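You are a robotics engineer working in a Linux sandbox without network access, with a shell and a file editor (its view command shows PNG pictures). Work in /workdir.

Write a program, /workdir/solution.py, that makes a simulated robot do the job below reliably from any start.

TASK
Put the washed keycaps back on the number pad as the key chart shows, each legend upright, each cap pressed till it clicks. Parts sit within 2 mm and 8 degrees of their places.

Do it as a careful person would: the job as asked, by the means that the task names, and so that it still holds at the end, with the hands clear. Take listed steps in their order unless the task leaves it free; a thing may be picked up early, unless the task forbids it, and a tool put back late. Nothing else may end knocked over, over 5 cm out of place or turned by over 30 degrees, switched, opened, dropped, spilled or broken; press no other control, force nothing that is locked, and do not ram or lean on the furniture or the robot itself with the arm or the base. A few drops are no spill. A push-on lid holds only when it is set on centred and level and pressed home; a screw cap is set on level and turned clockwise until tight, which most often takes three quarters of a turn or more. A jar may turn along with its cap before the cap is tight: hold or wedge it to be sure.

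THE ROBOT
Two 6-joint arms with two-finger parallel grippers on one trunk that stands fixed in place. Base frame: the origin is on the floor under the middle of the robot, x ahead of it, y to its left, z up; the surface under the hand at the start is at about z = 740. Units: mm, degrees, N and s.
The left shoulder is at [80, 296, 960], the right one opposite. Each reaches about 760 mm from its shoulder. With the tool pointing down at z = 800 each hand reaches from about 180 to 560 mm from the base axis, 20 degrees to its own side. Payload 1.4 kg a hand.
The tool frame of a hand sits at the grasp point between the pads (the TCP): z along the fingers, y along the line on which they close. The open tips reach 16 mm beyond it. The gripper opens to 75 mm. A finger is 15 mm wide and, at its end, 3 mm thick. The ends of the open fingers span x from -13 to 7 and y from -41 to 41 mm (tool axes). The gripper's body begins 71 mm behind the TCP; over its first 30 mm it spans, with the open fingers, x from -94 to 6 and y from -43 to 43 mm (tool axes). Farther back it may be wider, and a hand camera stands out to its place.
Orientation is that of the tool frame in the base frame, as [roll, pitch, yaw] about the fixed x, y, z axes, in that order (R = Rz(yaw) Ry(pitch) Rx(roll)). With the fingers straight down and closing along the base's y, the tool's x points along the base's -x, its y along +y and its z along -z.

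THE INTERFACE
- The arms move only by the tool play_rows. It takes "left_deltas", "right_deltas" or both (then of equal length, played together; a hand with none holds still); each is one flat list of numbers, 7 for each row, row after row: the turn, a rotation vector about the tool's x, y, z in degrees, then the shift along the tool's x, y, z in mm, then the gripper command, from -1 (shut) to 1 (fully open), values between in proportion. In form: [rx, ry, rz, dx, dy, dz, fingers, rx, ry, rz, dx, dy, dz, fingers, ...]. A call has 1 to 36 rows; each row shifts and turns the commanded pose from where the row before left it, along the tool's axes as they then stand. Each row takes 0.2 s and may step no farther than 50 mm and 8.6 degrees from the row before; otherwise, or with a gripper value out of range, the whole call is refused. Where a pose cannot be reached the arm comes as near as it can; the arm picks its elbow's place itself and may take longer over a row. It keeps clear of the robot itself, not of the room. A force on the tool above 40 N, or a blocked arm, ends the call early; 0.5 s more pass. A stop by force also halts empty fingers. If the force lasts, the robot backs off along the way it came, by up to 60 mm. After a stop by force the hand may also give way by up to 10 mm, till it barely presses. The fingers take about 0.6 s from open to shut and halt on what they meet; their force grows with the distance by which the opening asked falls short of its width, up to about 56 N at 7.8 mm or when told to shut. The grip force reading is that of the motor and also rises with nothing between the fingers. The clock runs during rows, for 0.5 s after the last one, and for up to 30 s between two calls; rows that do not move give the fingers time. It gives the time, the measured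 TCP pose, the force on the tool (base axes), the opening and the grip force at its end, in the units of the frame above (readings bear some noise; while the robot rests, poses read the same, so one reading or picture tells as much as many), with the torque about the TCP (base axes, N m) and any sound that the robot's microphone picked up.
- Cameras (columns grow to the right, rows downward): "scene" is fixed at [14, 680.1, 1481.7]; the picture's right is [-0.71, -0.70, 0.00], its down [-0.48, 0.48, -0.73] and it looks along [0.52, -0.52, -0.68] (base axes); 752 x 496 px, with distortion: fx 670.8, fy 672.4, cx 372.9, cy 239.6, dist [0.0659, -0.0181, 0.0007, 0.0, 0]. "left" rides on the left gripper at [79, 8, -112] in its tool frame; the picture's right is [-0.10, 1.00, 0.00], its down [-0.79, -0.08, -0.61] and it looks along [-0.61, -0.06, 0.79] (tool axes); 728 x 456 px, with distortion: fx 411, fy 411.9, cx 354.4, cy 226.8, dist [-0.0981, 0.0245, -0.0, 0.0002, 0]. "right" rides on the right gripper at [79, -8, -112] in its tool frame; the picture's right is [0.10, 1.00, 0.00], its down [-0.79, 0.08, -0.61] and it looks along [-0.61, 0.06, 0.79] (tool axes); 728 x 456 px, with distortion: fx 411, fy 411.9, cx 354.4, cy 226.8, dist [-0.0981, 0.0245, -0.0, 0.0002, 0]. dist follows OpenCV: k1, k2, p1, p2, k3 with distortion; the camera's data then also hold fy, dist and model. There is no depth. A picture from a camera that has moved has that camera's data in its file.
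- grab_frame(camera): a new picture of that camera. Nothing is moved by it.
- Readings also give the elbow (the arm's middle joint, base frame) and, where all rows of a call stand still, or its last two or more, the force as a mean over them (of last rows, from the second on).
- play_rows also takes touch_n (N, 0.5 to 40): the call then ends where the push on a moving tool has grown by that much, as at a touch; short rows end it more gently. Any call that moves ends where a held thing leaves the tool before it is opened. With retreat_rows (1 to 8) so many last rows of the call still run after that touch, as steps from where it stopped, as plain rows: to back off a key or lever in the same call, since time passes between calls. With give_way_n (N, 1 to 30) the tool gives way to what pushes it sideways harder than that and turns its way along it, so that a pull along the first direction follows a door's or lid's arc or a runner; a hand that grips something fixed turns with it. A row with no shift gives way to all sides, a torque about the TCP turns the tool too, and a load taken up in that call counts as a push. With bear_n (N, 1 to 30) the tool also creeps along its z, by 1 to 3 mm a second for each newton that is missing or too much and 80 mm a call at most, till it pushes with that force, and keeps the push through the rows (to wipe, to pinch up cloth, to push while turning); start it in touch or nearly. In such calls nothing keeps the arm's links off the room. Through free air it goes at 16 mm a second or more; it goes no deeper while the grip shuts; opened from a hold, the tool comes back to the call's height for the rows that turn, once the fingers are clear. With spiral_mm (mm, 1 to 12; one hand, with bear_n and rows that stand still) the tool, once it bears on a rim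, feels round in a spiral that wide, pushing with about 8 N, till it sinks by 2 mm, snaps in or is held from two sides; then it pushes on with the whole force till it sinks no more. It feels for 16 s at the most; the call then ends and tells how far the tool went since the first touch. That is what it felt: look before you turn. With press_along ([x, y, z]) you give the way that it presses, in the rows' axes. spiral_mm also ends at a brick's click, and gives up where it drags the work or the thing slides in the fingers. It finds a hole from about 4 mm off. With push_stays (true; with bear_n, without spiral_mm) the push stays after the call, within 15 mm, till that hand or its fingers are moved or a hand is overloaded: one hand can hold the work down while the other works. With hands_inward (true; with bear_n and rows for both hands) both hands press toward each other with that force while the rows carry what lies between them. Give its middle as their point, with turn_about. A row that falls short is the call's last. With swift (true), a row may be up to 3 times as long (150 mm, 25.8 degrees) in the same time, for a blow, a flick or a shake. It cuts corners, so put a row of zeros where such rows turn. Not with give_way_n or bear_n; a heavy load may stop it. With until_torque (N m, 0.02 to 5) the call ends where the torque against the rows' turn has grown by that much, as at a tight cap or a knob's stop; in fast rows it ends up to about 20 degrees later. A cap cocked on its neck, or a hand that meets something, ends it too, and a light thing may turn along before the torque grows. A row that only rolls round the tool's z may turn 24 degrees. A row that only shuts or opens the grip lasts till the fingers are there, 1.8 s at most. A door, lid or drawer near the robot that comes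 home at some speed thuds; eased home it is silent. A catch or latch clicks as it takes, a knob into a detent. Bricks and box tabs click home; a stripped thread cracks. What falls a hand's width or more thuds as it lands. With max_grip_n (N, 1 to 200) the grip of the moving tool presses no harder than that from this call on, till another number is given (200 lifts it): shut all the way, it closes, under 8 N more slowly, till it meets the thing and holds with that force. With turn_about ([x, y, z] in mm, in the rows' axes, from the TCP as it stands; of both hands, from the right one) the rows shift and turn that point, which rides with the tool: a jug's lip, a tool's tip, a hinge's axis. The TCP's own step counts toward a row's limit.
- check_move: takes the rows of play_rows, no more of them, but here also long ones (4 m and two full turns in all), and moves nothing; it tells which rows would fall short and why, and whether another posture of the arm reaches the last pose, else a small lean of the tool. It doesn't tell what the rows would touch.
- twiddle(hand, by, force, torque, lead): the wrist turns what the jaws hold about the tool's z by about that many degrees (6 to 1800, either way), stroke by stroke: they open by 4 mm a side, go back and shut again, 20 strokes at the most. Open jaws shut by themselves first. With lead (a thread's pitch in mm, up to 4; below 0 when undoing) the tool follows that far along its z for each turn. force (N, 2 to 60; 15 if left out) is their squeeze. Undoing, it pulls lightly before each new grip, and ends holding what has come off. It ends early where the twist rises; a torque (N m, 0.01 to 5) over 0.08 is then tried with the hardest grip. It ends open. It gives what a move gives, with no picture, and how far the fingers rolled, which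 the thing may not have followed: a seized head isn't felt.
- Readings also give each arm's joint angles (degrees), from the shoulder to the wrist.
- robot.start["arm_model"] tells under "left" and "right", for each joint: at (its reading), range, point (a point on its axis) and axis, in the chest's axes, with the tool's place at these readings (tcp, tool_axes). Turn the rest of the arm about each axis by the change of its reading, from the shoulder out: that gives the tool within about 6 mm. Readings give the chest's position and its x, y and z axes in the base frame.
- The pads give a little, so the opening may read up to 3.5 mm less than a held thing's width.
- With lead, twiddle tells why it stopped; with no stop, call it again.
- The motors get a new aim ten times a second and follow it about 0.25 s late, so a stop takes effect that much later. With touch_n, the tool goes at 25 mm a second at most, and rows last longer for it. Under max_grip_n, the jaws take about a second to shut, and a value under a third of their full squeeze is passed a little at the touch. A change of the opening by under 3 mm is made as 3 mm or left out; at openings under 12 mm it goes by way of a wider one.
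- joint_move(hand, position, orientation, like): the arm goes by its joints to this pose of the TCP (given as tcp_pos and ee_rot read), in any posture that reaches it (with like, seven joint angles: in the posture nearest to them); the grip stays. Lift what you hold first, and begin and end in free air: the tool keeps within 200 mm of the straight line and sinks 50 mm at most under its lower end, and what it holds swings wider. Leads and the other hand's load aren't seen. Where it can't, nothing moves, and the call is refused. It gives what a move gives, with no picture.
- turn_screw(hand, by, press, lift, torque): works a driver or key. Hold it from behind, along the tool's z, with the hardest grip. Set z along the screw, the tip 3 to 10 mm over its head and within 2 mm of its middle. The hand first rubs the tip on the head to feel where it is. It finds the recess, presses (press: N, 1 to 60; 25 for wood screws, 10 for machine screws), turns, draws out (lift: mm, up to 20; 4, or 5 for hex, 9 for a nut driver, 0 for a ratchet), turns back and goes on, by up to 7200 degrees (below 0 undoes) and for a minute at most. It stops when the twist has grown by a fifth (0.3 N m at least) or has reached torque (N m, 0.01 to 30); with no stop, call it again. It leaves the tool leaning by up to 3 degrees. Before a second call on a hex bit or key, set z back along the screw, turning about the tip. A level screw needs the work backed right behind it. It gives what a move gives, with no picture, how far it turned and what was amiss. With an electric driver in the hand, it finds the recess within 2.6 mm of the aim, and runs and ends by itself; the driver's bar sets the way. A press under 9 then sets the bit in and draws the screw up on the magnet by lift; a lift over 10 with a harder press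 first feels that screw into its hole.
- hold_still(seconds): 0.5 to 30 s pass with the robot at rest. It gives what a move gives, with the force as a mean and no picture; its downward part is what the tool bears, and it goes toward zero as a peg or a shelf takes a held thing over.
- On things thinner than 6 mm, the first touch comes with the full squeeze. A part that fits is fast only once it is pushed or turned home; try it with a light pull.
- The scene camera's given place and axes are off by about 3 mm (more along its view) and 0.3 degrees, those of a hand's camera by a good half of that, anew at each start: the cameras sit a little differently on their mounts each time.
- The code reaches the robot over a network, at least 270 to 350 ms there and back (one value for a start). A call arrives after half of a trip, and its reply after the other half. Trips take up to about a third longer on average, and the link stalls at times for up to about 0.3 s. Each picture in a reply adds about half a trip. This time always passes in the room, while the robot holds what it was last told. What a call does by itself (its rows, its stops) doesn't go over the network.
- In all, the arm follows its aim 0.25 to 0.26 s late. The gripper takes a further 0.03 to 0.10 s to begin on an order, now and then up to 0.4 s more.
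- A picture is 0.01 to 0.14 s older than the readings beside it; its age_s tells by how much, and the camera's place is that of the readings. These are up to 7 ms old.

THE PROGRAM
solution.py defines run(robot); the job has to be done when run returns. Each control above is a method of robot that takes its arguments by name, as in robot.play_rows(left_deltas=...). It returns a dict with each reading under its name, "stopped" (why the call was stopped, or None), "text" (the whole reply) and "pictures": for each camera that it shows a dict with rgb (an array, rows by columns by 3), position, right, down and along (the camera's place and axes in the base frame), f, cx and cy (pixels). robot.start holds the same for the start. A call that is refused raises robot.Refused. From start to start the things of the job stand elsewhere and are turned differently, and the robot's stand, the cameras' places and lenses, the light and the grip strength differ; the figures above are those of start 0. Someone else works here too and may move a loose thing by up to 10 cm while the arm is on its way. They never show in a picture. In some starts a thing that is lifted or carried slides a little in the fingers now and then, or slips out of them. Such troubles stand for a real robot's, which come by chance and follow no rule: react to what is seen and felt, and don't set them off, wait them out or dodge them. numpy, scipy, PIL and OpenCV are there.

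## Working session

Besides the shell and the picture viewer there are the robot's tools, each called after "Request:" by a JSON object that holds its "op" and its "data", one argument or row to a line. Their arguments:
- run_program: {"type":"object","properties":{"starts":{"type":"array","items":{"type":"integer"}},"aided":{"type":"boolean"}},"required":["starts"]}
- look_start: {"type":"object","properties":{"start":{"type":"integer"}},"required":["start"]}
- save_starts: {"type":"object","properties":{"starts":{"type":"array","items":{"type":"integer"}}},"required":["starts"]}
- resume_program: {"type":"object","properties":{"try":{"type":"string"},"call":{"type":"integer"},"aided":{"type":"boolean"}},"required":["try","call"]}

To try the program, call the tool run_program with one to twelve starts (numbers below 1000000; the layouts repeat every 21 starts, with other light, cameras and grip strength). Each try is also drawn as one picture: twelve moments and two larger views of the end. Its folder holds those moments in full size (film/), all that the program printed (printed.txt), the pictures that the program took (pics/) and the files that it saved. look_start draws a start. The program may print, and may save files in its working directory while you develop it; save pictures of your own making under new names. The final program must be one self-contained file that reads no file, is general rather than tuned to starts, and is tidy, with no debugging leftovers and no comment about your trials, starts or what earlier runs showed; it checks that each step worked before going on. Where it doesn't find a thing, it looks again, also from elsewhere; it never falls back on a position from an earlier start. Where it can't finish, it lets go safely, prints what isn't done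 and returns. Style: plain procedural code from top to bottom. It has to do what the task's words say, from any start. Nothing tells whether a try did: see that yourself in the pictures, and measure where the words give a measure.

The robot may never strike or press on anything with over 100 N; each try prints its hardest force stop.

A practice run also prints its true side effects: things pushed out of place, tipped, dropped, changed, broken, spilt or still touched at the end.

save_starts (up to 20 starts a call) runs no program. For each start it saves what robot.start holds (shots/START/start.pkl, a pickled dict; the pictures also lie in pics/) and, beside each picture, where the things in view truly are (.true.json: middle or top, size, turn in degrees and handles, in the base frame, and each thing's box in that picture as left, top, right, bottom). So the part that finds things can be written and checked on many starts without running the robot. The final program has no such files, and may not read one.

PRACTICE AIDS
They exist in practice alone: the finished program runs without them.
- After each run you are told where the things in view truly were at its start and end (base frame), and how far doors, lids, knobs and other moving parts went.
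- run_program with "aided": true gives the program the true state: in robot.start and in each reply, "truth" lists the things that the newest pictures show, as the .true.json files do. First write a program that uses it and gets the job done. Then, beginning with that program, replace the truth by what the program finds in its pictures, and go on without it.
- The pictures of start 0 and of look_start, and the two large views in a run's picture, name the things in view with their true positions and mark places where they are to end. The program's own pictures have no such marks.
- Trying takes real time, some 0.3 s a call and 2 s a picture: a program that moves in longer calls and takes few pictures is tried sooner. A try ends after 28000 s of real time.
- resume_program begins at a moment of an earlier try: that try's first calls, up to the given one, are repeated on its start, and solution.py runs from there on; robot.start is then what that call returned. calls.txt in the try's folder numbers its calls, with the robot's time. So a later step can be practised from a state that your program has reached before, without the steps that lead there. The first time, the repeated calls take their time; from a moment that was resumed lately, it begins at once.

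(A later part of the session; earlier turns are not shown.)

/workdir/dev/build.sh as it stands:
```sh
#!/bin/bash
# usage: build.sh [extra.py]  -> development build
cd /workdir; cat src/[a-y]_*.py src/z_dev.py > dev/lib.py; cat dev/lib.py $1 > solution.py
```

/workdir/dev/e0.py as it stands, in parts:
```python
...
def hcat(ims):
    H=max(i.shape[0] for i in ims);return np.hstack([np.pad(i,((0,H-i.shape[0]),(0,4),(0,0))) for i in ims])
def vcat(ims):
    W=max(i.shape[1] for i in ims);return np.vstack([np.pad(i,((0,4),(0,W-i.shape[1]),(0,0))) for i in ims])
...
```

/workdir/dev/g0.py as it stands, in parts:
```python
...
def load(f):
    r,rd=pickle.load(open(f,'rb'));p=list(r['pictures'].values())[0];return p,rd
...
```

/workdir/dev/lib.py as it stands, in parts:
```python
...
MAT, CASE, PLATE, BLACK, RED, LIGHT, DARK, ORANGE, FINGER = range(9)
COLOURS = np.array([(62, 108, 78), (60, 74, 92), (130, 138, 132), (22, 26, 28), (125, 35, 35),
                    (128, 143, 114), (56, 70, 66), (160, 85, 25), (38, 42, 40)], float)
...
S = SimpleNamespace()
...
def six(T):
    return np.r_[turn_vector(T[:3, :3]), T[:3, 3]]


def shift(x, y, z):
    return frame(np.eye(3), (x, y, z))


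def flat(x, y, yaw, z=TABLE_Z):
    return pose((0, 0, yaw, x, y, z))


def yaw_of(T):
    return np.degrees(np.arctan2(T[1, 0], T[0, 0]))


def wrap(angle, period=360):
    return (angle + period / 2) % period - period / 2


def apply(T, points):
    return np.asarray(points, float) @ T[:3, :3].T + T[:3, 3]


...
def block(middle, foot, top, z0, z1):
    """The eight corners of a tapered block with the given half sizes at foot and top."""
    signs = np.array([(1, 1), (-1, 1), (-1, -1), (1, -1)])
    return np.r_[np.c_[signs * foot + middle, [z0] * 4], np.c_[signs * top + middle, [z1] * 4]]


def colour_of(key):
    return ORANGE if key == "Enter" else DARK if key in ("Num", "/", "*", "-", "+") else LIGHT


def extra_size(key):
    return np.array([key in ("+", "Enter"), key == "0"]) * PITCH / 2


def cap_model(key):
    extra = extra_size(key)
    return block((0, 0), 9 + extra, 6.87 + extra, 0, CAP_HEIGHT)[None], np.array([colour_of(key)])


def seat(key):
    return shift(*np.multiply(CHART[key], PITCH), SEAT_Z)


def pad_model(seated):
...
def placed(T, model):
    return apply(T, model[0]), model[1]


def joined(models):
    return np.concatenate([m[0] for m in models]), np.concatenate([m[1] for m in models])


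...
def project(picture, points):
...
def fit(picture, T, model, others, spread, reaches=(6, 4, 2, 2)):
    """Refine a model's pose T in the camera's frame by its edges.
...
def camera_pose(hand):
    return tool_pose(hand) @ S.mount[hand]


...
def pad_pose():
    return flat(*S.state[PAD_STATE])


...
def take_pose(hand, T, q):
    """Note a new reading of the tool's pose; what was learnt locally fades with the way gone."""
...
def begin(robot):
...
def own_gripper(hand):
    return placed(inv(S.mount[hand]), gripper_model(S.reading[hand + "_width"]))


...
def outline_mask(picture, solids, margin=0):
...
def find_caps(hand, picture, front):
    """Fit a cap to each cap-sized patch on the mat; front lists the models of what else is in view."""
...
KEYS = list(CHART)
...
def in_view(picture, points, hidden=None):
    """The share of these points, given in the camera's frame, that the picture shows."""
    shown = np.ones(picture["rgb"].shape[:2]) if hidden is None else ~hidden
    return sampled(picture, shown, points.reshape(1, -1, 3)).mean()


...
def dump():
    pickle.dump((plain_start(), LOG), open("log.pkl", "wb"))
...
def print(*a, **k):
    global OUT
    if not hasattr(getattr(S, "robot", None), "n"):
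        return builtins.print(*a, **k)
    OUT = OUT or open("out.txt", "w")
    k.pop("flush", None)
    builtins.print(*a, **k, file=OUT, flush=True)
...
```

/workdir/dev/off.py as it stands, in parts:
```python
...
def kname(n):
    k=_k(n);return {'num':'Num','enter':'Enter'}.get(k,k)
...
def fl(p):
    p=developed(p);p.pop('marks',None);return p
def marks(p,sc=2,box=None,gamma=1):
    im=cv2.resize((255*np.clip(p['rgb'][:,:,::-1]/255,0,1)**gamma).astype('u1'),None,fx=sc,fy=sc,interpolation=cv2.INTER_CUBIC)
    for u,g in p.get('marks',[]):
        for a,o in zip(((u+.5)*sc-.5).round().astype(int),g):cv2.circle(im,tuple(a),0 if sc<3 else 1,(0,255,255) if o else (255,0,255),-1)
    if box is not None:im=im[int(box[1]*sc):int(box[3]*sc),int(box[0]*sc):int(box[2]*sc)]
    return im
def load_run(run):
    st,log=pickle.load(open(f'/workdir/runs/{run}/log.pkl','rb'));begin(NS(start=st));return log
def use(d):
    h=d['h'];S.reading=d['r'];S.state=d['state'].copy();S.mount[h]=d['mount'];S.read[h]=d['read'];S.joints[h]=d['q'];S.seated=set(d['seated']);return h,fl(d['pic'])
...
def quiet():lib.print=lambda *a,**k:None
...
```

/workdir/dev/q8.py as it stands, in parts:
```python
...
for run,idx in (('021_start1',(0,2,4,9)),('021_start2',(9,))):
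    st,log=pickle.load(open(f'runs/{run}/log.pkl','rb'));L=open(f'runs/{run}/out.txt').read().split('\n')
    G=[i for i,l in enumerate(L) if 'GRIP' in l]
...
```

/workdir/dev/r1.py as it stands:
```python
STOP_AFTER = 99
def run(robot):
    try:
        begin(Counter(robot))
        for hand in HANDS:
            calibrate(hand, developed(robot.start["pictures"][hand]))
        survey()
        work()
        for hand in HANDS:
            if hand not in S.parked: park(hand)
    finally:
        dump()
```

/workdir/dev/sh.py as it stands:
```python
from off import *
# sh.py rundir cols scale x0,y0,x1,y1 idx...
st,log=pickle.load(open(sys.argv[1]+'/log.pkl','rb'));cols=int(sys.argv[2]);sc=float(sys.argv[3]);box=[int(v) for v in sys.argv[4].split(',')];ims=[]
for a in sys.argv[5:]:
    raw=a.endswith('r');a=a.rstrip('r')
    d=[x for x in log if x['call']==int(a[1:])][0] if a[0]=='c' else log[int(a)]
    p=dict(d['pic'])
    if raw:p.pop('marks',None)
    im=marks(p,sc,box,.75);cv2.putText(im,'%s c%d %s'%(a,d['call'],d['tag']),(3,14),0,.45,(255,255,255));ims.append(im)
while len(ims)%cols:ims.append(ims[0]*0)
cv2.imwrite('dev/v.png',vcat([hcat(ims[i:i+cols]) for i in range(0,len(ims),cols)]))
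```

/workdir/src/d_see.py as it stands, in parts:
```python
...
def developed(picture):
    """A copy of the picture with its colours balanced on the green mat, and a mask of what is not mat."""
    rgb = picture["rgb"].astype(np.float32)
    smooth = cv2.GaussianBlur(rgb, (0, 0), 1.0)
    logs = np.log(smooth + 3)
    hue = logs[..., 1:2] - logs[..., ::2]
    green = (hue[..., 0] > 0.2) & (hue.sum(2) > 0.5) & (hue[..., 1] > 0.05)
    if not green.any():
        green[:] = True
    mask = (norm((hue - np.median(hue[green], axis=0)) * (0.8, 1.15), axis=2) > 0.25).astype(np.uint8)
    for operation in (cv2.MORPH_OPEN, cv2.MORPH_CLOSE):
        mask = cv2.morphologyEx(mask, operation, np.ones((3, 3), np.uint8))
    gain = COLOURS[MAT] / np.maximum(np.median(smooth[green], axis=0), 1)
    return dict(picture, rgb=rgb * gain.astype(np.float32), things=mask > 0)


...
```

```bash
cd /workdir && awk '/^CAP \//{c++} c==1' runs/023_start6/out.txt | grep -v "EXPLORE\|no cap or\|checkpoint\|   pad\|miss" | head -36 | cut -c1-150; awk '/^CAP 7/{c++} c==1' runs/023_start8/out.txt | grep "at cap\|hover"| cut -c1-150;  awk '/^CAP 9/{c++} c==2' runs/023_start6/out.txt | grep "at cap\|hover"| cut -c1-150; awk '/^CAP 6/{c++} c==1' runs/023_start4/out.txt | grep "at cap\|hover"| cut -c1-150
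```

```text
CAP / time 339 [([593.0, 336.0, 746.0], -170.0, 0, [740.0, 752.0])]
  hover / left 0 20 cost 4.9 [591.55 336.11] yaw 9
   #145 t 345 r 19 rows p [292.7, -460.6, 956.3] aim-q [-0.05  0.51 -0.16 -0.01 -0.3  -0.59] F [0.0, 1.1, 1.0] w 75.0 0.1 
      went [-0.7   0.29  1.76] [ 0.05 -0.51  0.16  0.01  0.3   0.59]
   #146 t 350 l 21 rows p [598.2, 348.9, 806.6] aim-q [ 1.31 -2.3   6.81 -5.15  0.28 -0.27] F [-3.2, -1.0, -0.4] w 34.8 0.1 
      went [ 4.6  11.74  9.85] [-1.31  2.3  -6.81  5.15 -0.28  0.27]
      reach [ -0.1    0.22  -0.39   3.68   7.34 -59.88]
   #148 t 353 l  8 rows p [601.0, 348.8, 771.9] aim-q [ 1.32 -2.15  5.97 -4.04  0.31 -0.35] F [3.3, 0.7, -0.7] w 34.8 0.1 
      reach [ -0.13   0.08  -0.77   5.61   6.92 -10.25]
   #149 t 356 l  9 rows p [601.0, 350.4, 774.0] aim-q [ 1.46 -1.78  5.7  -3.95  0.29 -0.02] F [-5.4, -0.2, 0.1] w 34.8 0.0 
      reach [ -0.09   0.02  -0.69   5.84   7.99 -13.27]
   #150 t 358 l  8 rows p [602.4, 350.0, 776.4] aim-q [ 1.41 -1.49  5.62 -3.75  0.31 -0.05] F [-10.7, -1.8, -0.1] w 34.8 0.0 
      reach [ -0.12  -0.12  -0.67   6.77   7.54 -16.71]
   #151 t 361 l  8 rows p [600.2, 350.3, 770.5] aim-q [ 1.44 -2.22  5.8  -3.93  0.2  -0.15] F [-2.2, 0.0, -1.5] w 34.8 0.0 
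      reach [-0.07  0.12 -0.75  5.26  8.03 -8.25]
   #152 t 364 l  9 rows p [599.4, 349.2, 771.8] aim-q [ 1.32 -1.66  4.98 -3.57  0.18 -0.16] F [-3.0, 0.4, -0.5] w 34.8 0.0 
      reach [ -0.07   0.09  -0.7    4.62   7.4  -10.11]
   #153 t 366 l  9 rows p [598.8, 349.2, 773.4] aim-q [ 1.34 -1.61  5.28 -4.11  0.21 -0.15] F [-10.1, -1.2, 0.3] w 34.8 0.1 
      reach [ -0.07   0.15  -0.7    4.2    7.47 -12.39]
   #154 t 369 l  9 rows p [600.1, 348.6, 774.1] aim-q [ 1.25 -1.71  5.6  -4.15  0.19 -0.13] F [-10.4, -0.9, 0.1] w 34.8 0.1 
      reach [ -0.07   0.09  -0.65   5.     6.92 -13.4 ]
   #155 t 372 l  8 rows p [601.3, 348.8, 774.6] aim-q [ 1.3  -1.35  4.94 -3.31  0.32 -0.06] F [-5.8, 0.3, 0.3] w 34.8 0.2 
  at cap [ 8.42 10.71 18.73] twist 1.4 lift -0.3
      reach [ -0.12  -0.08  -0.64   5.64   7.06 -15.1 ]
   #157 t 375 l  8 rows p [599.6, 348.2, 769.5] aim-q [ 1.21 -1.72  4.73 -3.27  0.1  -0.11] F [-8.3, 0.3, -0.4] w 34.8 0.2 
      reach [-0.04  0.09 -0.64  4.39  6.91 -7.79]
   #158 t 378 l  9 rows p [603.0, 349.8, 775.1] aim-q [ 1.35 -1.79  6.09 -4.05  0.11 -0.14] F [-4.6, 0.3, 0.0] w 34.8 0.1 
      reach [ -0.06  -0.08  -0.72   6.86   7.54 -15.77]
   #159 t 380 l  8 rows p [600.0, 349.4, 772.0] aim-q [ 1.35 -1.4   4.63 -3.28  0.15 -0.15] F [-2.8, -0.2, -0.7] w 34.8 0.0 
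      reach [ -0.06   0.02  -0.72   4.82   7.64 -11.29]
   #160 t 383 l  9 rows p [599.5, 348.6, 772.7] aim-q [ 1.25 -1.45  4.92 -3.73  0.08 -0.16] F [-6.4, -0.1, 0.0] w 34.8 0.1 
      reach [ -0.04   0.09  -0.69   4.36   7.19 -12.27]
   #161 t 385 l  9 rows p [601.5, 349.0, 774.4] aim-q [ 1.29 -1.58  5.53 -3.9   0.15 -0.11] F [-5.4, -0.1, 0.4] w 34.8 0.1 
      reach [ -0.06  -0.01  -0.67   5.76   7.2  -14.7 ]
   #162 t 388 l  8 rows p [601.9, 348.9, 773.1] aim-q [ 1.26 -1.4   4.82 -3.07  0.09 -0.13] F [-6.3, -0.9, -0.5] w 34.8 0.1 
      reach [ -0.05  -0.11  -0.67   6.06   7.09 -12.83]
  hover 7 right 270 20 cost 5.1 [436.53  60.72] yaw 75
  at cap [-2.62 -4.15  1.11] twist 1.3 lift 0.3
  at cap [-1.53  0.67  5.86] twist 0.9 lift 0.2
  at cap [-6.73  1.36  6.1 ] twist -1.4 lift 0.3
  at cap [-6.65  0.01  6.54] twist -0.3 lift -0.1
  at cap [-6.51 -0.28  3.56] twist 0.9 lift 0.1
  at cap [-4.83  0.99  5.91] twist 2.6 lift 0.1
  at cap [-7.85 -1.81  1.64] twist 1.1 lift 0.2
  hover 9 left 90 28 cost 0.6 [360. 210.] yaw -60
  at cap [0.45 1.64 8.71] twist -1.7 lift 0.3
  at cap [-0.88  1.69  7.64] twist -0.8 lift 0.4
  at cap [-1.07  2.25  6.93] twist -0.6 lift 0.2
  at cap [-1.58  2.82  5.73] twist 0.5 lift 0.6
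  at cap [-1.94  2.93  7.  ] twist -1.3 lift 0.3
  at cap [-2.    3.02  6.54] twist -1.0 lift 0.4
  at cap [-1.88  2.32  7.68] twist -1.1 lift 0.2
  hover 6 left 180 20 cost 6.0 [515.28 156.72] yaw 76
  at cap [-2.22  9.61 19.41] twist -0.8 lift 0.3
  at cap [-1.53  9.7  16.17] twist -1.4 lift 0.9
  at cap [-0.51 10.21 17.9 ] twist -1.0 lift 0.4
  at cap [-1.72 10.7  18.44] twist -1.0 lift -0.1
  at cap [-0.66  8.52 15.59] twist -1.4 lift 1.2
  at cap [-0.17 11.3  18.96] twist -1.5 lift 0.6
  at cap [ 0.91 14.61 19.55] twist -2.0 lift 0.7
```

```bash
cd /workdir && python3 - <<'E'
import pickle,numpy as np,re
np.set_printoptions(precision=1,suppress=True)
for s in (1,2,4,6,8):
    st,log=pickle.load(open(f'runs/023_start{s}/log.pkl','rb'))
    last=-9;n=0
    for d in log:
        for l in d['r']['text'].split('\n'):
            if 'out of reach' in l or 'short' in l:
                if d['call']-last>15 and n<7: print(s,d['call'],d['h'],d['q'],d['r'][d['h']+'_tcp_pos'],l[50:170]);n+=1
                last=d['call']
E
for s in 1 2 4 5 6 8; do grep -B1 "went" runs/023_start$s/out.txt | grep -v "^--" | paste - - | awk '{s=$0; sub(/.*went \[/,"",s); split(s,a,/[ \]]+/); m=0; for(i=1;i<=4;i++){v=a[i]+0; if(v<0)v=-v; if(i<=4&&v>m)m=v}; if(m>7) printf "%s ", $1}'; echo; done
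```

```text
4 23 left [-7.5 59.2 42.2 87.  89.8  1.3] [476.7, 353.6, 874.4] rm can: row 11 (row 11: joint 4 at its end (1 is at the shoulder); short by 4.0 mm and 2.0 degrees)
4 240 left [30.1 58.8 44.1 87.4 89.9 -0. ] [416.2, 93.5, 872.3] rm can: row 16 (row 16: joint 4 at its end (1 is at the shoulder); short by 3.0 mm and 1.0 degrees)
4 954 left [29.7 58.3 45.  86.9 90.  -0.7] [417.5, 97.1, 871.9] rm can: row 6 (row 6: joint 4 at its end (1 is at the shoulder); short by 8.0 mm and 2.0 degrees)
6 109 left [  9.6  -7.7 157.1   5.3  84.8  -5.6] [279.0, 252.1, 805.7] rm can: row 15 (row 15: the arm would meet the robot's body; short by 3.0 mm and 1.0 degrees)
8 399 left [ 59.8  14.2 135.2   4.9  82.7  -8.4] [211.0, 10.7, 800.7] rm can: row 11 (row 11: the arm would meet the robot's body; short by 7.0 mm and 2.0 degrees)
#956 #963 #1005 
#294 #296 #298 #300 #302 #304 #306 #310 #316 #318 #320 #333 #335 #337 #339 
#20 #22 #24 #26 #28 #30 #71 #236 #241 #243 #245 #247 #249 #251 #265 #267 #269 #271 #277 #279 #281 #768 #778 #951 #955 #957 #959 #963 #965 
#200 #267 #747 #771 #970 
#94 #108 #110 #112 #114 #116 #118 #120 #122 #124 #126 #128 #130 #132 #146 
#212 #230 #241 #398 #400 #402 #404 #406 #412 
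```

```bash
cd /workdir && cat >> dev/off.py <<'E'
def load_ck(run,n):
    import glob,re
    ns=sorted(int(re.findall(r'ck(\d+)',f)[0]) for f in glob.glob(f'/workdir/runs/{run}/ck*.pkl'))
    k=max(x for x in ns if x<=n)
    vars(S).update(pickle.load(open(f'/workdir/runs/{run}/ck{k}.pkl','rb'))[1]);return k
E
cat > dev/k3.py <<'E'
import sys; sys.path.insert(0,'dev')
from off import *
for run,call in (('023_start8',999),('023_start6',None)):
    log=load_run(run)
    if call is None:
        import re
        L=open(f'runs/{run}/out.txt').read().split('CAP 4')[2]
        call=int(re.findall(r'#(\d+)',L[:L.index('LOSE')])[-1])+1
    print(run,call,load_ck(run,call))
    for c in S.caps: print('  ',c.key,c.kind,c.T[:2,3],'yaw %.0f d %.0f'%(yaw_of(c.T),c.distance),KEYS[c.doubt.argmin()//4],c.doubt.min(1).round(0)[np.argsort(c.doubt.min(1))[:2]])
    d=[x for x in log if x['call']==call][0]
    h=d['h'];take_pose(h,d['read'],d['q']);S.reading=d['r'];p=fl(d['pic'])
    front=[own_gripper(h),placed(inv(camera_pose(h))@pad_pose(),pad_model(S.seated))]
    for s in find_caps(h,p,front): print(s.kind,six(camera_pose(h)@s.T),s.whole,'%.2f %.2f %d'%(s.overlap,s.share,s.count))
    print([ (kname(t['name']),t['centre'],t['yaw']) for t in d['truth'] if 'keycap' in t['name']])
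E
python3 dev/k3.py
```

```text
023_start8 999 999
   3 1 [628.23 245.72] yaw 27 d 342 3 [ 0. 34.]
   0 0 [620.77  -7.32] yaw -7 d 222 0 [ 0. 70.]
   . 1 [281.63 -10.05] yaw 55 d 290 . [ 0. 70.]
   2 1 [322.93  76.52] yaw 53 d 201 2 [ 0. 62.]
   1 1 [420.84 429.63] yaw 28 d 249 1 [ 0. 70.]
   Enter Enter [525.79 357.95] yaw 26 d 258 Enter [ 0. 70.]
   None 0 [795.37 779.49] yaw 92 d 934 7 [0. 0.]
   None 0 [703.46 337.69] yaw -1 d 806 7 [0. 0.]
   None 0 [699.84 195.57] yaw -2 d 836 7 [0. 0.]
   None 0 [703.56 253.44] yaw 0 d 809 7 [0. 0.]
   4 1 [829.68 -28.57] yaw 1 d 615 7 [0. 0.]
   None 0 [728.43 389.65] yaw 110 d 705 7 [0. 0.]
   9 1 [478.95 239.72] yaw 0 d 209 9 [ 0. 55.]
   8 1 [421.73 151.29] yaw 68 d 160 8 [ 0. 30.]
   7 1 [422.35  57.96] yaw 1 d 119 7 [ 0. 70.]
   / + [699.94 159.11] yaw 85 d 817 Num [0. 0.]
   6 1 [480.93  57.32] yaw 66 d 111 6 [ 0. 70.]
   - 1 [697.03 -31.61] yaw 64 d 601 7 [0. 0.]
   5 1 [481.23  -0.53] yaw 14 d 172 5 [ 0. 70.]
Enter [ -0.02  -0.22  25.78 526.51 357.89 739.16] True 0.93 0.87 54
1 [ -0.23   0.23  83.45 480.95 239.15 740.08] False 0.84 0.77 24
1 [  0.09   0.31  52.2  422.32 149.8  739.73] True 0.84 0.66 19
1 [  0.09  -0.17  40.62 633.53 245.58 740.07] False 0.85 0.71 15
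1 [  0.23   0.16   7.88 422.49  58.24 739.76] True 0.81 0.74 17
[('Num', [560.0, 178.0, 770.0], -92.0), ('/', [575.0, 159.0, 764.0], 91.0), ('*', [560.0, 140.0, 770.0], -91.0), ('-', [579.0, 112.0, 762.0], -100.0), ('7', [423.0, 60.0, 746.0], -179.0), ('8', [423.0, 152.0, 746.0], -112.0), ('9', [482.0, 240.0, 746.0], -89.0), ('+', [531.0, 121.0, 770.0], -89.0), ('4', [390.0, 300.0, 746.0], -131.0), ('5', [483.0, 2.0, 746.0], -168.0), ('6', [482.0, 59.0, 746.0], -113.0), ('1', [422.0, 431.0, 746.0], 28.0), ('2', [324.0, 77.0, 746.0], -38.0), ('3', [634.0, 246.0, 746.0], 29.0), ('Enter', [526.0, 358.0, 746.0], 116.0), ('0', [622.0, -6.0, 746.0], 81.0)]
023_start6 633 633
   3 1 [419.43 202.28] yaw 9 d 168 3 [ 0. 58.]
   0 0 [550.19  24.87] yaw 76 d 308 0 [ 0. 70.]
   . 1 [537.45 -53.3 ] yaw 18 d 184 . [ 0. 43.]
   1 1 [608.76 -13.66] yaw 39 d 115 1 [ 0. 40.]
   2 1 [419.55 314.39] yaw 22 d 245 2 [ 0. 70.]
   Enter Enter [500.28 491.46] yaw 140 d 344 Enter [ 0. 70.]
   4 0 [666.65 337.86] yaw 4 d 962 7 [0. 0.]
1 [ -0.08  -0.23  18.95 537.35 -54.56 740.4 ] False 0.84 0.94 30
[('Num', [562.0, 177.0, 770.0], -91.0), ('/', [562.0, 158.0, 770.0], 90.0), ('*', [579.0, 135.0, 764.0], -88.0), ('-', [562.0, 120.0, 770.0], -91.0), ('7', [543.0, 177.0, 770.0], -90.0), ('8', [543.0, 158.0, 770.0], -89.0), ('9', [543.0, 139.0, 770.0], -92.0), ('+', [534.0, 120.0, 770.0], -91.0), ('4', [401.0, 100.0, 746.0], 151.0), ('5', [524.0, 158.0, 770.0], -90.0), ('6', [524.0, 139.0, 770.0], -91.0), ('1', [611.0, -14.0, 746.0], -50.0), ('2', [420.0, 316.0, 746.0], 18.0), ('3', [421.0, 204.0, 746.0], 99.0), ('Enter', [500.0, 492.0, 746.0], 50.0), ('0', [552.0, 27.0, 746.0], -13.0)]
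```

```bash
cd /workdir && cat > dev/k4.py <<'E'
import sys; sys.path.insert(0,'dev')
from off import *
ims=[]
for run,call in (('023_start8',999),('023_start6',633)):
    log=load_run(run);load_ck(run,call)
    d=[x for x in log if x['call']==call][0]
    h=d['h'];take_pose(h,d['read'],d['q']);S.reading=d['r'];p=fl(d['pic'])
    im=marks(p,1,None,.75);cs,_=cv2.findContours(p['things'].astype('u1'),cv2.RETR_LIST,cv2.CHAIN_APPROX_NONE)
    cv2.drawContours(im,cs,-1,(0,0,255));ims.append(im)
    front=[own_gripper(h),placed(inv(camera_pose(h))@pad_pose(),pad_model(S.seated))]
    old=lib.fit_patch
    def fp(*a):
        s=old(*a);print(s.kind,six(camera_pose(h)@s.T),'%.2f %.2f %d'%(s.overlap,s.share,s.count));return s
    lib.fit_patch=fp;find_caps(h,p,front);lib.fit_patch=old
cv2.imwrite('dev/v.png',hcat(ims))
E
rm -f dev/v.png; python3 dev/k4.py
```

```text
1 [  0.55  -1.19  52.2  390.18 298.01 739.5 ] 0.51 0.39 22
Enter [ -0.02  -0.22  25.78 526.51 357.89 739.16] 0.93 0.87 54
1 [ -0.23   0.23  83.45 480.95 239.15 740.08] 0.84 0.77 24
1 [  0.15   0.13  31.33 322.65  75.12 739.84] 0.82 0.49 18
1 [  0.09   0.31  52.2  422.32 149.8  739.73] 0.84 0.66 19
1 [  0.09  -0.17  40.62 633.53 245.58 740.07] 0.85 0.71 15
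1 [  0.23   0.16   7.88 422.49  58.24 739.76] 0.81 0.74 17
1 [  0.37  -0.05  61.83 397.29  93.95 741.69] 0.55 0.44 27
1 [ -0.08  -0.23  18.95 537.35 -54.56 740.4 ] 0.84 0.94 30
```

View /workdir/dev/v.png

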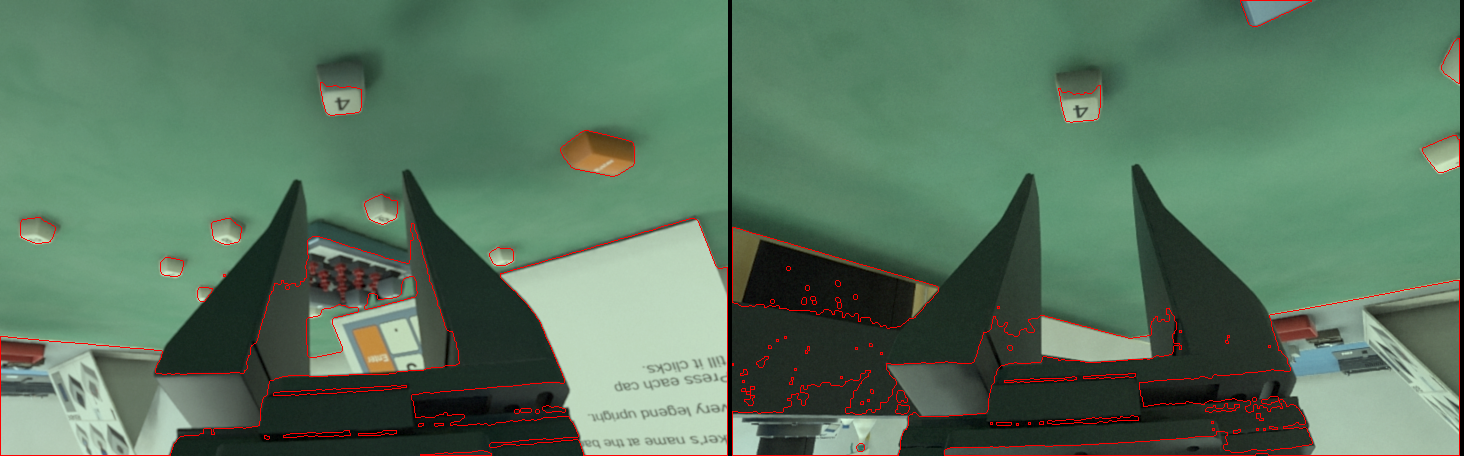

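```bash
cd /workdir && cat > dev/mk.py <<'E'
# split the logs into light per-run files: lite.pkl (no pictures) and pics.npy (memory-mappable)
import sys,pickle,numpy as np,os
for run in sys.argv[1:]:
    if os.path.exists(run+'/pics.npy'): continue
    st,log=pickle.load(open(run+'/log.pkl','rb'))
    np.save(run+'/pics.npy',np.array([d['pic'].pop('rgb') for d in log]))
    pickle.dump((st,log),open(run+'/lite.pkl','wb')); os.remove(run+'/log.pkl')
E
python3 dev/mk.py runs/023_start* runs/021_start* && python3 - <<'E'
p='/workdir/dev/off.py'; s=open(p).read()
s=s.replace('''    st,log=pickle.load(open(f'/workdir/runs/{run}/log.pkl','rb'));begin(NS(start=st));return log''','''    import os
    if not os.path.exists(f'/workdir/runs/{run}/pics.npy'): os.system(f'python3 /workdir/dev/mk.py /workdir/runs/{run}')
    st,log=pickle.load(open(f'/workdir/runs/{run}/lite.pkl','rb'));P=np.load(f'/workdir/runs/{run}/pics.npy',mmap_mode='r')
    for i,d in enumerate(log):d['pic']['rgb']=P[i]
    begin(NS(start=st));return log''')
open(p,'w').write(s)
p='/workdir/dev/sh.py'; s=open(p).read()
s=s.replace("st,log=pickle.load(open(sys.argv[1]+'/log.pkl','rb'))","log=load_run(sys.argv[1].split('/')[-1])")
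open(p,'w').write(s)
E
cat > dev/k5.py <<'E'
import sys; sys.path.insert(0,'dev')
from off import *
ims=[]
for run,call in (('023_start8',999),('023_start6',633),('023_start8',367),('023_start4',None),('023_start5',210)):
    log=load_run(run)
    d=[x for x in log if x['call']==call][0] if call else log[200]
    rgb=d['pic']['rgb'].astype('f4');sm=cv2.GaussianBlur(rgb,(0,0),1.0);L=np.log(sm+3);hue=L[...,1:2]-L[...,::2]
    green=(hue[...,0]>0.2)&(hue.sum(2)>0.5)&(hue[...,1]>0.05);m=np.median(hue[green],axis=0);print(m)
    dh=hue-m
    a=np.dstack([dh[...,1]*-400+128]*3);b=np.dstack([dh[...,0]*-400+128]*3)
    ims.append(vcat([np.clip(x,0,255).astype('u1')[30:230,230:480] for x in (rgb[...,::-1]*1.3,b,a)]))
    if call==999:
        for y in range(55,125,6):print(y,rgb[y,340],dh[y,340],dh[y,372],dh[y,300])
cv2.imwrite('dev/v.png',hcat(ims))
E
rm -f dev/v.png; python3 dev/k5.py
```

```text
[0.32 0.26]
55 [45. 64. 49.] [ 0.01 -0.01] [0.05 0.01] [-0.01 -0.01]
61 [28. 40. 30.] [-0.03 -0.03] [0.02 0.01] [-0.02 -0.02]
67 [41. 48. 39.] [-0.19 -0.1 ] [0.03 0.01] [-0.02 -0.01]
73 [50. 59. 51.] [-0.17 -0.12] [0.04 0.02] [-0.02 -0.01]
79 [61. 69. 61.] [-0.21 -0.13] [0.02 0.02] [-0.02 -0.01]
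85 [69. 76. 66.] [-0.24 -0.13] [-0.    0.01] [-0.02 -0.01]
91 [139. 134. 116.] [-0.36 -0.12] [0. 0.] [-0.02 -0.01]
97 [148. 139. 119.] [-0.39 -0.11] [-0.01 -0.  ] [-0.02 -0.  ]
103 [83. 77. 65.] [-0.4  -0.11] [ 0.01 -0.  ] [-0.03 -0.  ]
109 [70. 62. 51.] [-0.41 -0.09] [ 0.   -0.01] [-0.02 -0.  ]
115 [100. 109.  87.] [-0.26 -0.06] [-0.   -0.01] [-0.03 -0.  ]
121 [68. 91. 70.] [-0.04 -0.02] [-0.01 -0.01] [-0.03 -0.  ]
[0.38 0.19]
[0.31 0.26]
[0.33 0.26]
[0.43 0.19]
```

View /workdir/dev/v.png

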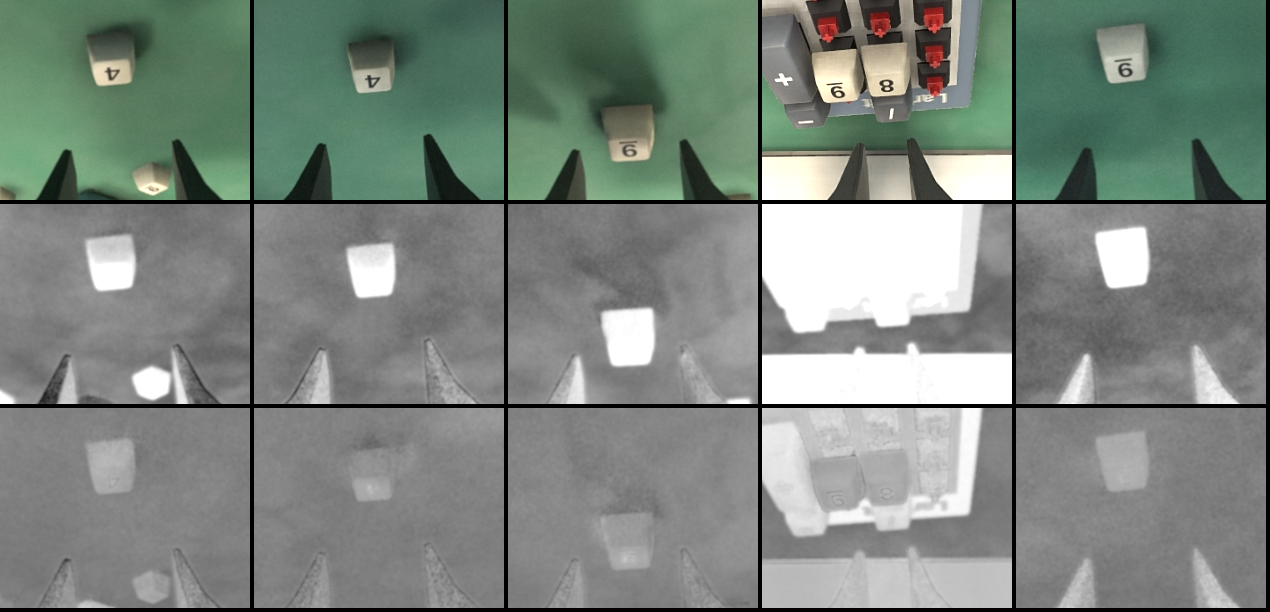

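```bash
cd /workdir && cat > dev/b1.py <<'E'
import sys; sys.path.insert(0,'dev')
from off import *
from multiprocessing import Pool
quiet()
def dev2(th0,th1):
    def developed(picture):
        rgb = picture["rgb"].astype(np.float32)
        smooth = cv2.GaussianBlur(rgb, (0, 0), 1.0)
        logs = np.log(smooth + 3)
        hue = logs[..., 1:2] - logs[..., ::2]
        green = (hue[..., 0] > 0.2) & (hue.sum(2) > 0.5) & (hue[..., 1] > 0.05)
        if not green.any(): green[:] = True
        mask = (np.median(hue[green], axis=0) - hue > (th0,th1)).any(2).astype(np.uint8)
        for operation in (cv2.MORPH_OPEN, cv2.MORPH_CLOSE):
            mask = cv2.morphologyEx(mask, operation, np.ones((3, 3), np.uint8))
        gain = COLOURS[MAT] / np.maximum(np.median(smooth[green], axis=0), 1)
        return dict(picture, rgb=rgb * gain.astype(np.float32), things=mask > 0)
    return developed
V={'old':developed,'.12/.18':dev2(.12,.18),'.15/.2':dev2(.15,.2),'.18/.2':dev2(.18,.2)}
def job(run):
    log=load_run(run);res={k:[] for k in V}
    for d in log[::5]:
        h=d['h'];use(d);cam=camera_pose(h)
        front=[own_gripper(h),placed(inv(cam)@pad_pose(),pad_model(S.seated))]
        if d['r'][h+'_finger_force']>10:continue
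        for k,f in V.items():
            p=f(d['pic']);p.pop('marks',None);hid=outline_mask(p,joined(front)[0],6);found=find_caps(h,p,front)
            for t in d['truth']:
                if 'keycap' not in t['name'] or t['centre'][2]>747 or t['tilt']>5:continue
                key=kname(t['name']);T=inv(cam)@flat(*t['centre'][:2],t['yaw']+90)
                if T[2,3]>400 or in_view(p,apply(T,block((0,0),12+extra_size(key),9+extra_size(key),0,14)),hid)<0.999:continue
                m=[s for s in found if norm((cam@s.T)[:2,3]-t['centre'][:2])<12]
                s=m[0] if m else None
                res[k].append((T[2,3],colour_of(key),s is not None,s is not None and s.whole,s is not None and colour_of(s.kind)==colour_of(key) and extra_size(s.kind).any()==extra_size(key).any(),s.overlap if s else np.nan,s.share if s else np.nan,abs(wrap(yaw_of(cam@s.T)-t['yaw'],90)) if s else np.nan))
    return res
R=Pool(2).map(job,['023_start%d'%s for s in (1,2,4,5,6,8)])
for k in V:
    a=np.array(sum((r[k] for r in R),[]),float)
    for lo,hi in((0,200),(200,300),(300,400)):
        b=a[(a[:,0]>=lo)&(a[:,0]<hi)]
        print(k,lo,len(b),'found %.3f whole %.3f kind %.3f'%tuple(b[:,2:5].mean(0)),'overlap p2,50',np.nanpercentile(b[:,5],[2,50]),'share',np.nanpercentile(b[:,6],[2,50]),'yaw 50,98',np.nanpercentile(b[:,7],[50,98]))
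E
time OMP_NUM_THREADS=1 python3 dev/b1.py 2>&1 | tail -14
```

```text
old 0 173 found 0.867 whole 0.855 kind 0.867 overlap p2,50 [0.76 0.89] share [0.63 0.93] yaw 50,98 [0.58 5.09]
old 200 250 found 0.916 whole 0.896 kind 0.916 overlap p2,50 [0.73 0.87] share [0.61 0.94] yaw 50,98 [ 0.71 15.16]
old 300 63 found 0.857 whole 0.841 kind 0.857 overlap p2,50 [0.72 0.83] share [0.58 0.89] yaw 50,98 [ 1.67 27.21]
.12/.18 0 173 found 0.948 whole 0.948 kind 0.948 overlap p2,50 [0.89 0.95] share [0.62 0.93] yaw 50,98 [0.51 2.22]
.12/.18 200 250 found 0.912 whole 0.908 kind 0.912 overlap p2,50 [0.85 0.92] share [0.61 0.94] yaw 50,98 [0.56 3.61]
.12/.18 300 63 found 0.810 whole 0.810 kind 0.794 overlap p2,50 [0.82 0.9 ] share [0.59 0.92] yaw 50,98 [ 0.89 27.95]
.15/.2 0 173 found 0.960 whole 0.960 kind 0.960 overlap p2,50 [0.86 0.95] share [0.62 0.93] yaw 50,98 [0.51 2.23]
.15/.2 200 250 found 0.916 whole 0.912 kind 0.916 overlap p2,50 [0.85 0.94] share [0.61 0.94] yaw 50,98 [0.59 4.3 ]
.15/.2 300 63 found 0.857 whole 0.857 kind 0.841 overlap p2,50 [0.82 0.93] share [0.59 0.92] yaw 50,98 [ 1.11 25.22]
.18/.2 0 173 found 0.977 whole 0.977 kind 0.977 overlap p2,50 [0.83 0.95] share [0.62 0.92] yaw 50,98 [0.52 2.28]
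.18/.2 200 250 found 0.916 whole 0.912 kind 0.916 overlap p2,50 [0.82 0.95] share [0.62 0.94] yaw 50,98 [0.6  6.15]
.18/.2 300 63 found 0.873 whole 0.873 kind 0.873 overlap p2,50 [0.76 0.95] share [0.61 0.92] yaw 50,98 [ 1.15 10.83]
real	1m14.828s
user	2m7.147s
sys	0m2.230s
```

```bash
cd /workdir && python3 - <<'E'
p='src/d_see.py'; s=open(p).read()
s=s.replace("mask = (norm((hue - np.median(hue[green], axis=0)) * (0.8, 1.15), axis=2) > 0.25).astype(np.uint8)","mask = (np.median(hue[green], axis=0) - hue > (0.16, 0.2)).any(2).astype(np.uint8)")
open(p,'w').write(s)
E
bash dev/build.sh dev/r1.py; cat > dev/b2.py <<'E'
import sys; sys.path.insert(0,'dev')
from off import *
from multiprocessing import Pool
quiet()
def job(run):
    log=load_run(run);res=[];old=lib.fit_patch;allf=[]
    def fp(*a):
        s=old(*a);allf.append(s);return s
    lib.fit_patch=fp
    for d in log[::5]:
        h,p=use(d);cam=camera_pose(h);allf.clear()
        front=[own_gripper(h),placed(inv(cam)@pad_pose(),pad_model(S.seated))]
        if d['r'][h+'_finger_force']>10:continue
        hid=outline_mask(p,joined(front)[0],6);found=find_caps(h,p,front)
        for t in d['truth']:
            if 'keycap' not in t['name'] or t['centre'][2]>747 or t['tilt']>5:continue
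            key=kname(t['name']);T=inv(cam)@flat(*t['centre'][:2],t['yaw']+90)
            if T[2,3]>400 or in_view(p,apply(T,block((0,0),12+extra_size(key),9+extra_size(key),0,14)),hid)<0.999:continue
            if not [s for s in found if norm((cam@s.T)[:2,3]-t['centre'][:2])<12 and s.whole]:
                u=project(p,T[:3,3]).astype(int);im=marks(p,1,None,.75)
                cv2.drawContours(im,cv2.findContours(p['things'].astype('u1'),cv2.RETR_LIST,cv2.CHAIN_APPROX_NONE)[0],-1,(0,0,255))
                im=cv2.resize(cv2.getRectSubPix(im,(100,100),(float(u[0]),float(u[1]))),(150,150))
                m=[s for s in allf if norm((cam@s.T)[:2,3]-t['centre'][:2])<15]
                cv2.putText(im,'%s c%d %s'%(run[-1],d['call'],'%.2f %.2f'%(m[0].overlap,m[0].share) if m else ''),(1,12),0,.38,(255,255,255));res.append(im)
    lib.fit_patch=old
    return res
ims=sum(Pool(2).map(job,['023_start%d'%s for s in (1,2,4,5,6,8)]),[])[:36]
while len(ims)%9:ims.append(ims[0]*0)
cv2.imwrite('dev/v.png',vcat([hcat(ims[i:i+9]) for i in range(0,len(ims),9)]))
E
rm -f dev/v.png; OMP_NUM_THREADS=1 python3 dev/b2.py
```

```text
(no output)
```

View /workdir/dev/v.png

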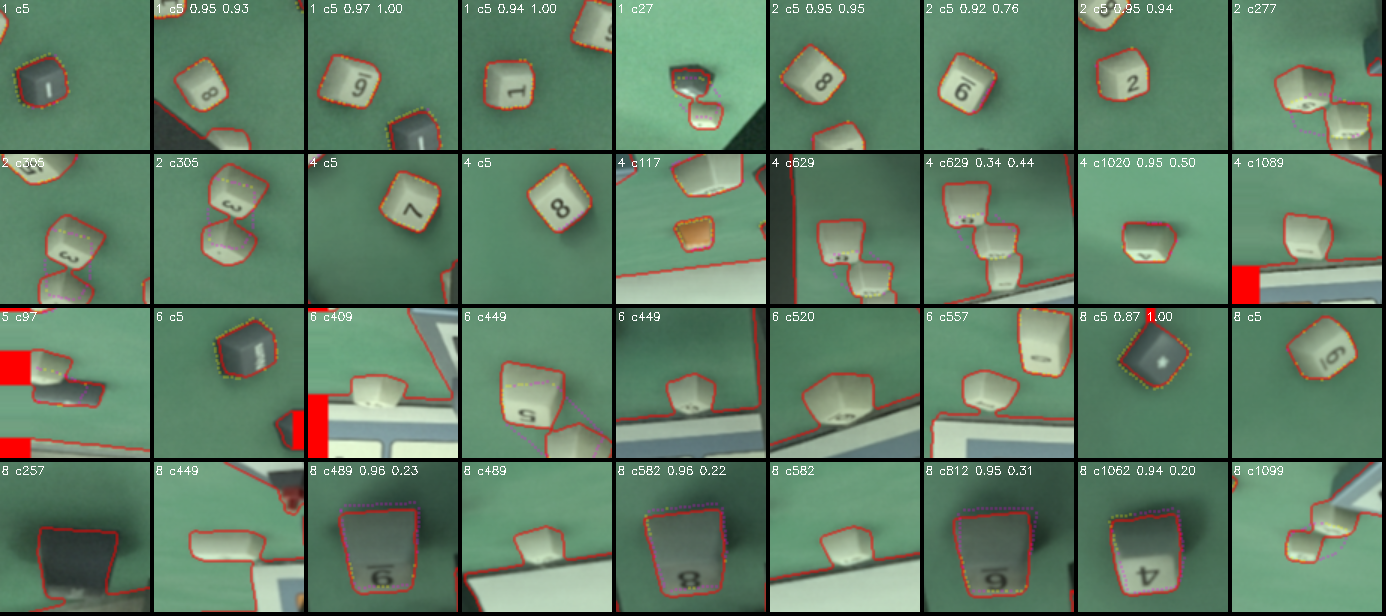

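```bash
cd /workdir && cat > dev/b3.py <<'E'
# reference set: last open look at a cap  <->  its true pose in the camera's frame, from the pad fit at the light push
import sys,re; sys.path.insert(0,'dev')
from off import *
quiet()
out=[]
for run in sys.argv[1:]:
    log=load_run(run);by={d['call']:i for i,d in enumerate(log)};L=open(f'runs/{run}/out.txt').read().split('\n');call=0
    for i,l in enumerate(L):
        m=re.match(r'   #(\d+)',l)
        if m:call=int(m.group(1))
        if l.startswith('CAP'):key=l.split()[1];n=0
        if 'GRIP h' in l:grip=call;w=float(l.split()[4])
        m=re.match(r'  off seat \[(.*?)\]',l)
        if m:
            off=np.array(m.group(1).split(),float)
            if off[5]<10:
                n+=1
                if n==1 and .5*off[3]+.87*off[5]<-1 and grip-1 in by and call+1 in by:
                    d=log[by[call+1]];h,p=use(d);T=inv(camera_pose(h))@pad_pose()
                    held=T@seat(key)@shift(0,0,-2)
                    s=fit(p,T,pad_model(S.seated),[own_gripper(h),placed(held,cap_model(key))],(3,3,3,8,8,8))
                    out.append(dict(run=run,key=key,open=by[grip-1],closed=by.get(grip+1),push=by[call+1],T=s.T@seat(key)@shift(0,0,-2),w=w,off=off))
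pickle.dump(out,open('dev/ref.pkl','wb'));print(len(out))
E
python3 dev/b3.py 023_start{1,2,4,5,6,8} 021_start{1,2}; cat > dev/b4.py <<'E'
import sys,re; sys.path.insert(0,'dev')
from off import *
quiet()
ref=pickle.load(open('dev/ref.pkl','rb'))
def table(other_shade,mat_shade):
    def contrast(a,b):
        change=COLOURS[a]-COLOURS[b]
        if MAT in (a,b) and FINGER not in (a,b):
            o=COLOURS[a+b-MAT]/norm(COLOURS[a+b-MAT]);m=COLOURS[MAT]/norm(COLOURS[MAT])
            u=o*other_shade+m*mat_shade;k=other_shade+mat_shade;u/=norm(u)
            change=change-k*(change@u)*u
        return change/max(norm(change),1)
    return np.array([[contrast(a,b) for b in range(9)] for a in range(9)])
V={'o.85':table(.85,0),'o1':table(1,0),'mid':table(.5,.5),'m1':table(0,1),'m.75':table(.25,.75)}
res={k:[] for k in V};run=None
for r in ref:
    if r['run']!=run:run=r['run'];log=load_run(run)
    h,p=use(log[r['open']]);front=[own_gripper(h)];cam=camera_pose(h)
    lib.CONTRAST=V['o.85'];f=min(find_caps(h,p,front),key=lambda s:norm(s.T[:3,3]-r['T'][:3,3]),default=None)
    if f is None or norm(f.T[:3,3]-r['T'][:3,3])>8:print('none',run,r['key']);continue
    for k in V:
        lib.CONTRAST=V[k];T=cam@f.T;T=inv(cam)@flat(*T[:2,3],yaw_of(T))
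        s=fit(p,T,cap_model(f.kind),front,(1.5,1.5,10,5,5,5),(4,3,2,2))
        e=r['T'][:3,:3].T@(apply(s.T,(0,0,6))-apply(r['T'],(0,0,6)))
        res[k].append((colour_of(r['key']),.87*e[0]-.5*e[2],.5*e[0]+.87*e[2],s.share,int(run[-1])))
for k in V:
    a=np.array(res[k]);print(k,end=' ')
    for c in (LIGHT,DARK,ORANGE):
        b=a[a[:,0]==c];print('| n%d ray %.2f+-%.2f perp %.2f+-%.2f sh %.2f/%.2f'%(len(b),b[:,1].mean(),b[:,1].std(),b[:,2].mean(),b[:,2].std(),b[:,3].min(),b[:,3].mean()),end=' ')
    print()
E
python3 dev/b4.py
```

```text
62
o.85 | n24 ray -0.98+-0.54 perp -0.06+-0.17 sh 0.78/0.95 | n35 ray 1.24+-0.84 perp -0.27+-0.29 sh 0.59/0.81 | n3 ray 2.42+-0.77 perp -0.45+-0.06 sh 0.78/0.81 
o1 | n24 ray -1.84+-0.93 perp -0.02+-0.20 sh 0.54/0.76 | n35 ray 0.17+-0.76 perp -0.11+-0.28 sh 0.44/0.69 | n3 ray 2.71+-0.81 perp -0.51+-0.06 sh 0.78/0.82 
mid | n24 ray -1.28+-0.58 perp -0.05+-0.18 sh 0.81/0.93 | n35 ray -0.06+-1.10 perp -0.05+-0.29 sh 0.29/0.56 | n3 ray 1.12+-0.93 perp -0.26+-0.08 sh 0.78/0.86 
m1 | n24 ray -1.15+-0.53 perp -0.06+-0.17 sh 0.85/0.96 | n35 ray 0.07+-1.58 perp -0.01+-0.30 sh 0.22/0.49 | n3 ray -0.13+-1.24 perp -0.10+-0.14 sh 0.88/0.91 
m.75 | n24 ray -1.20+-0.55 perp -0.05+-0.17 sh 0.85/0.95 | n35 ray -0.09+-1.37 perp -0.03+-0.30 sh 0.25/0.51 | n3 ray 0.20+-1.19 perp -0.14+-0.12 sh 0.88/0.92 
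```

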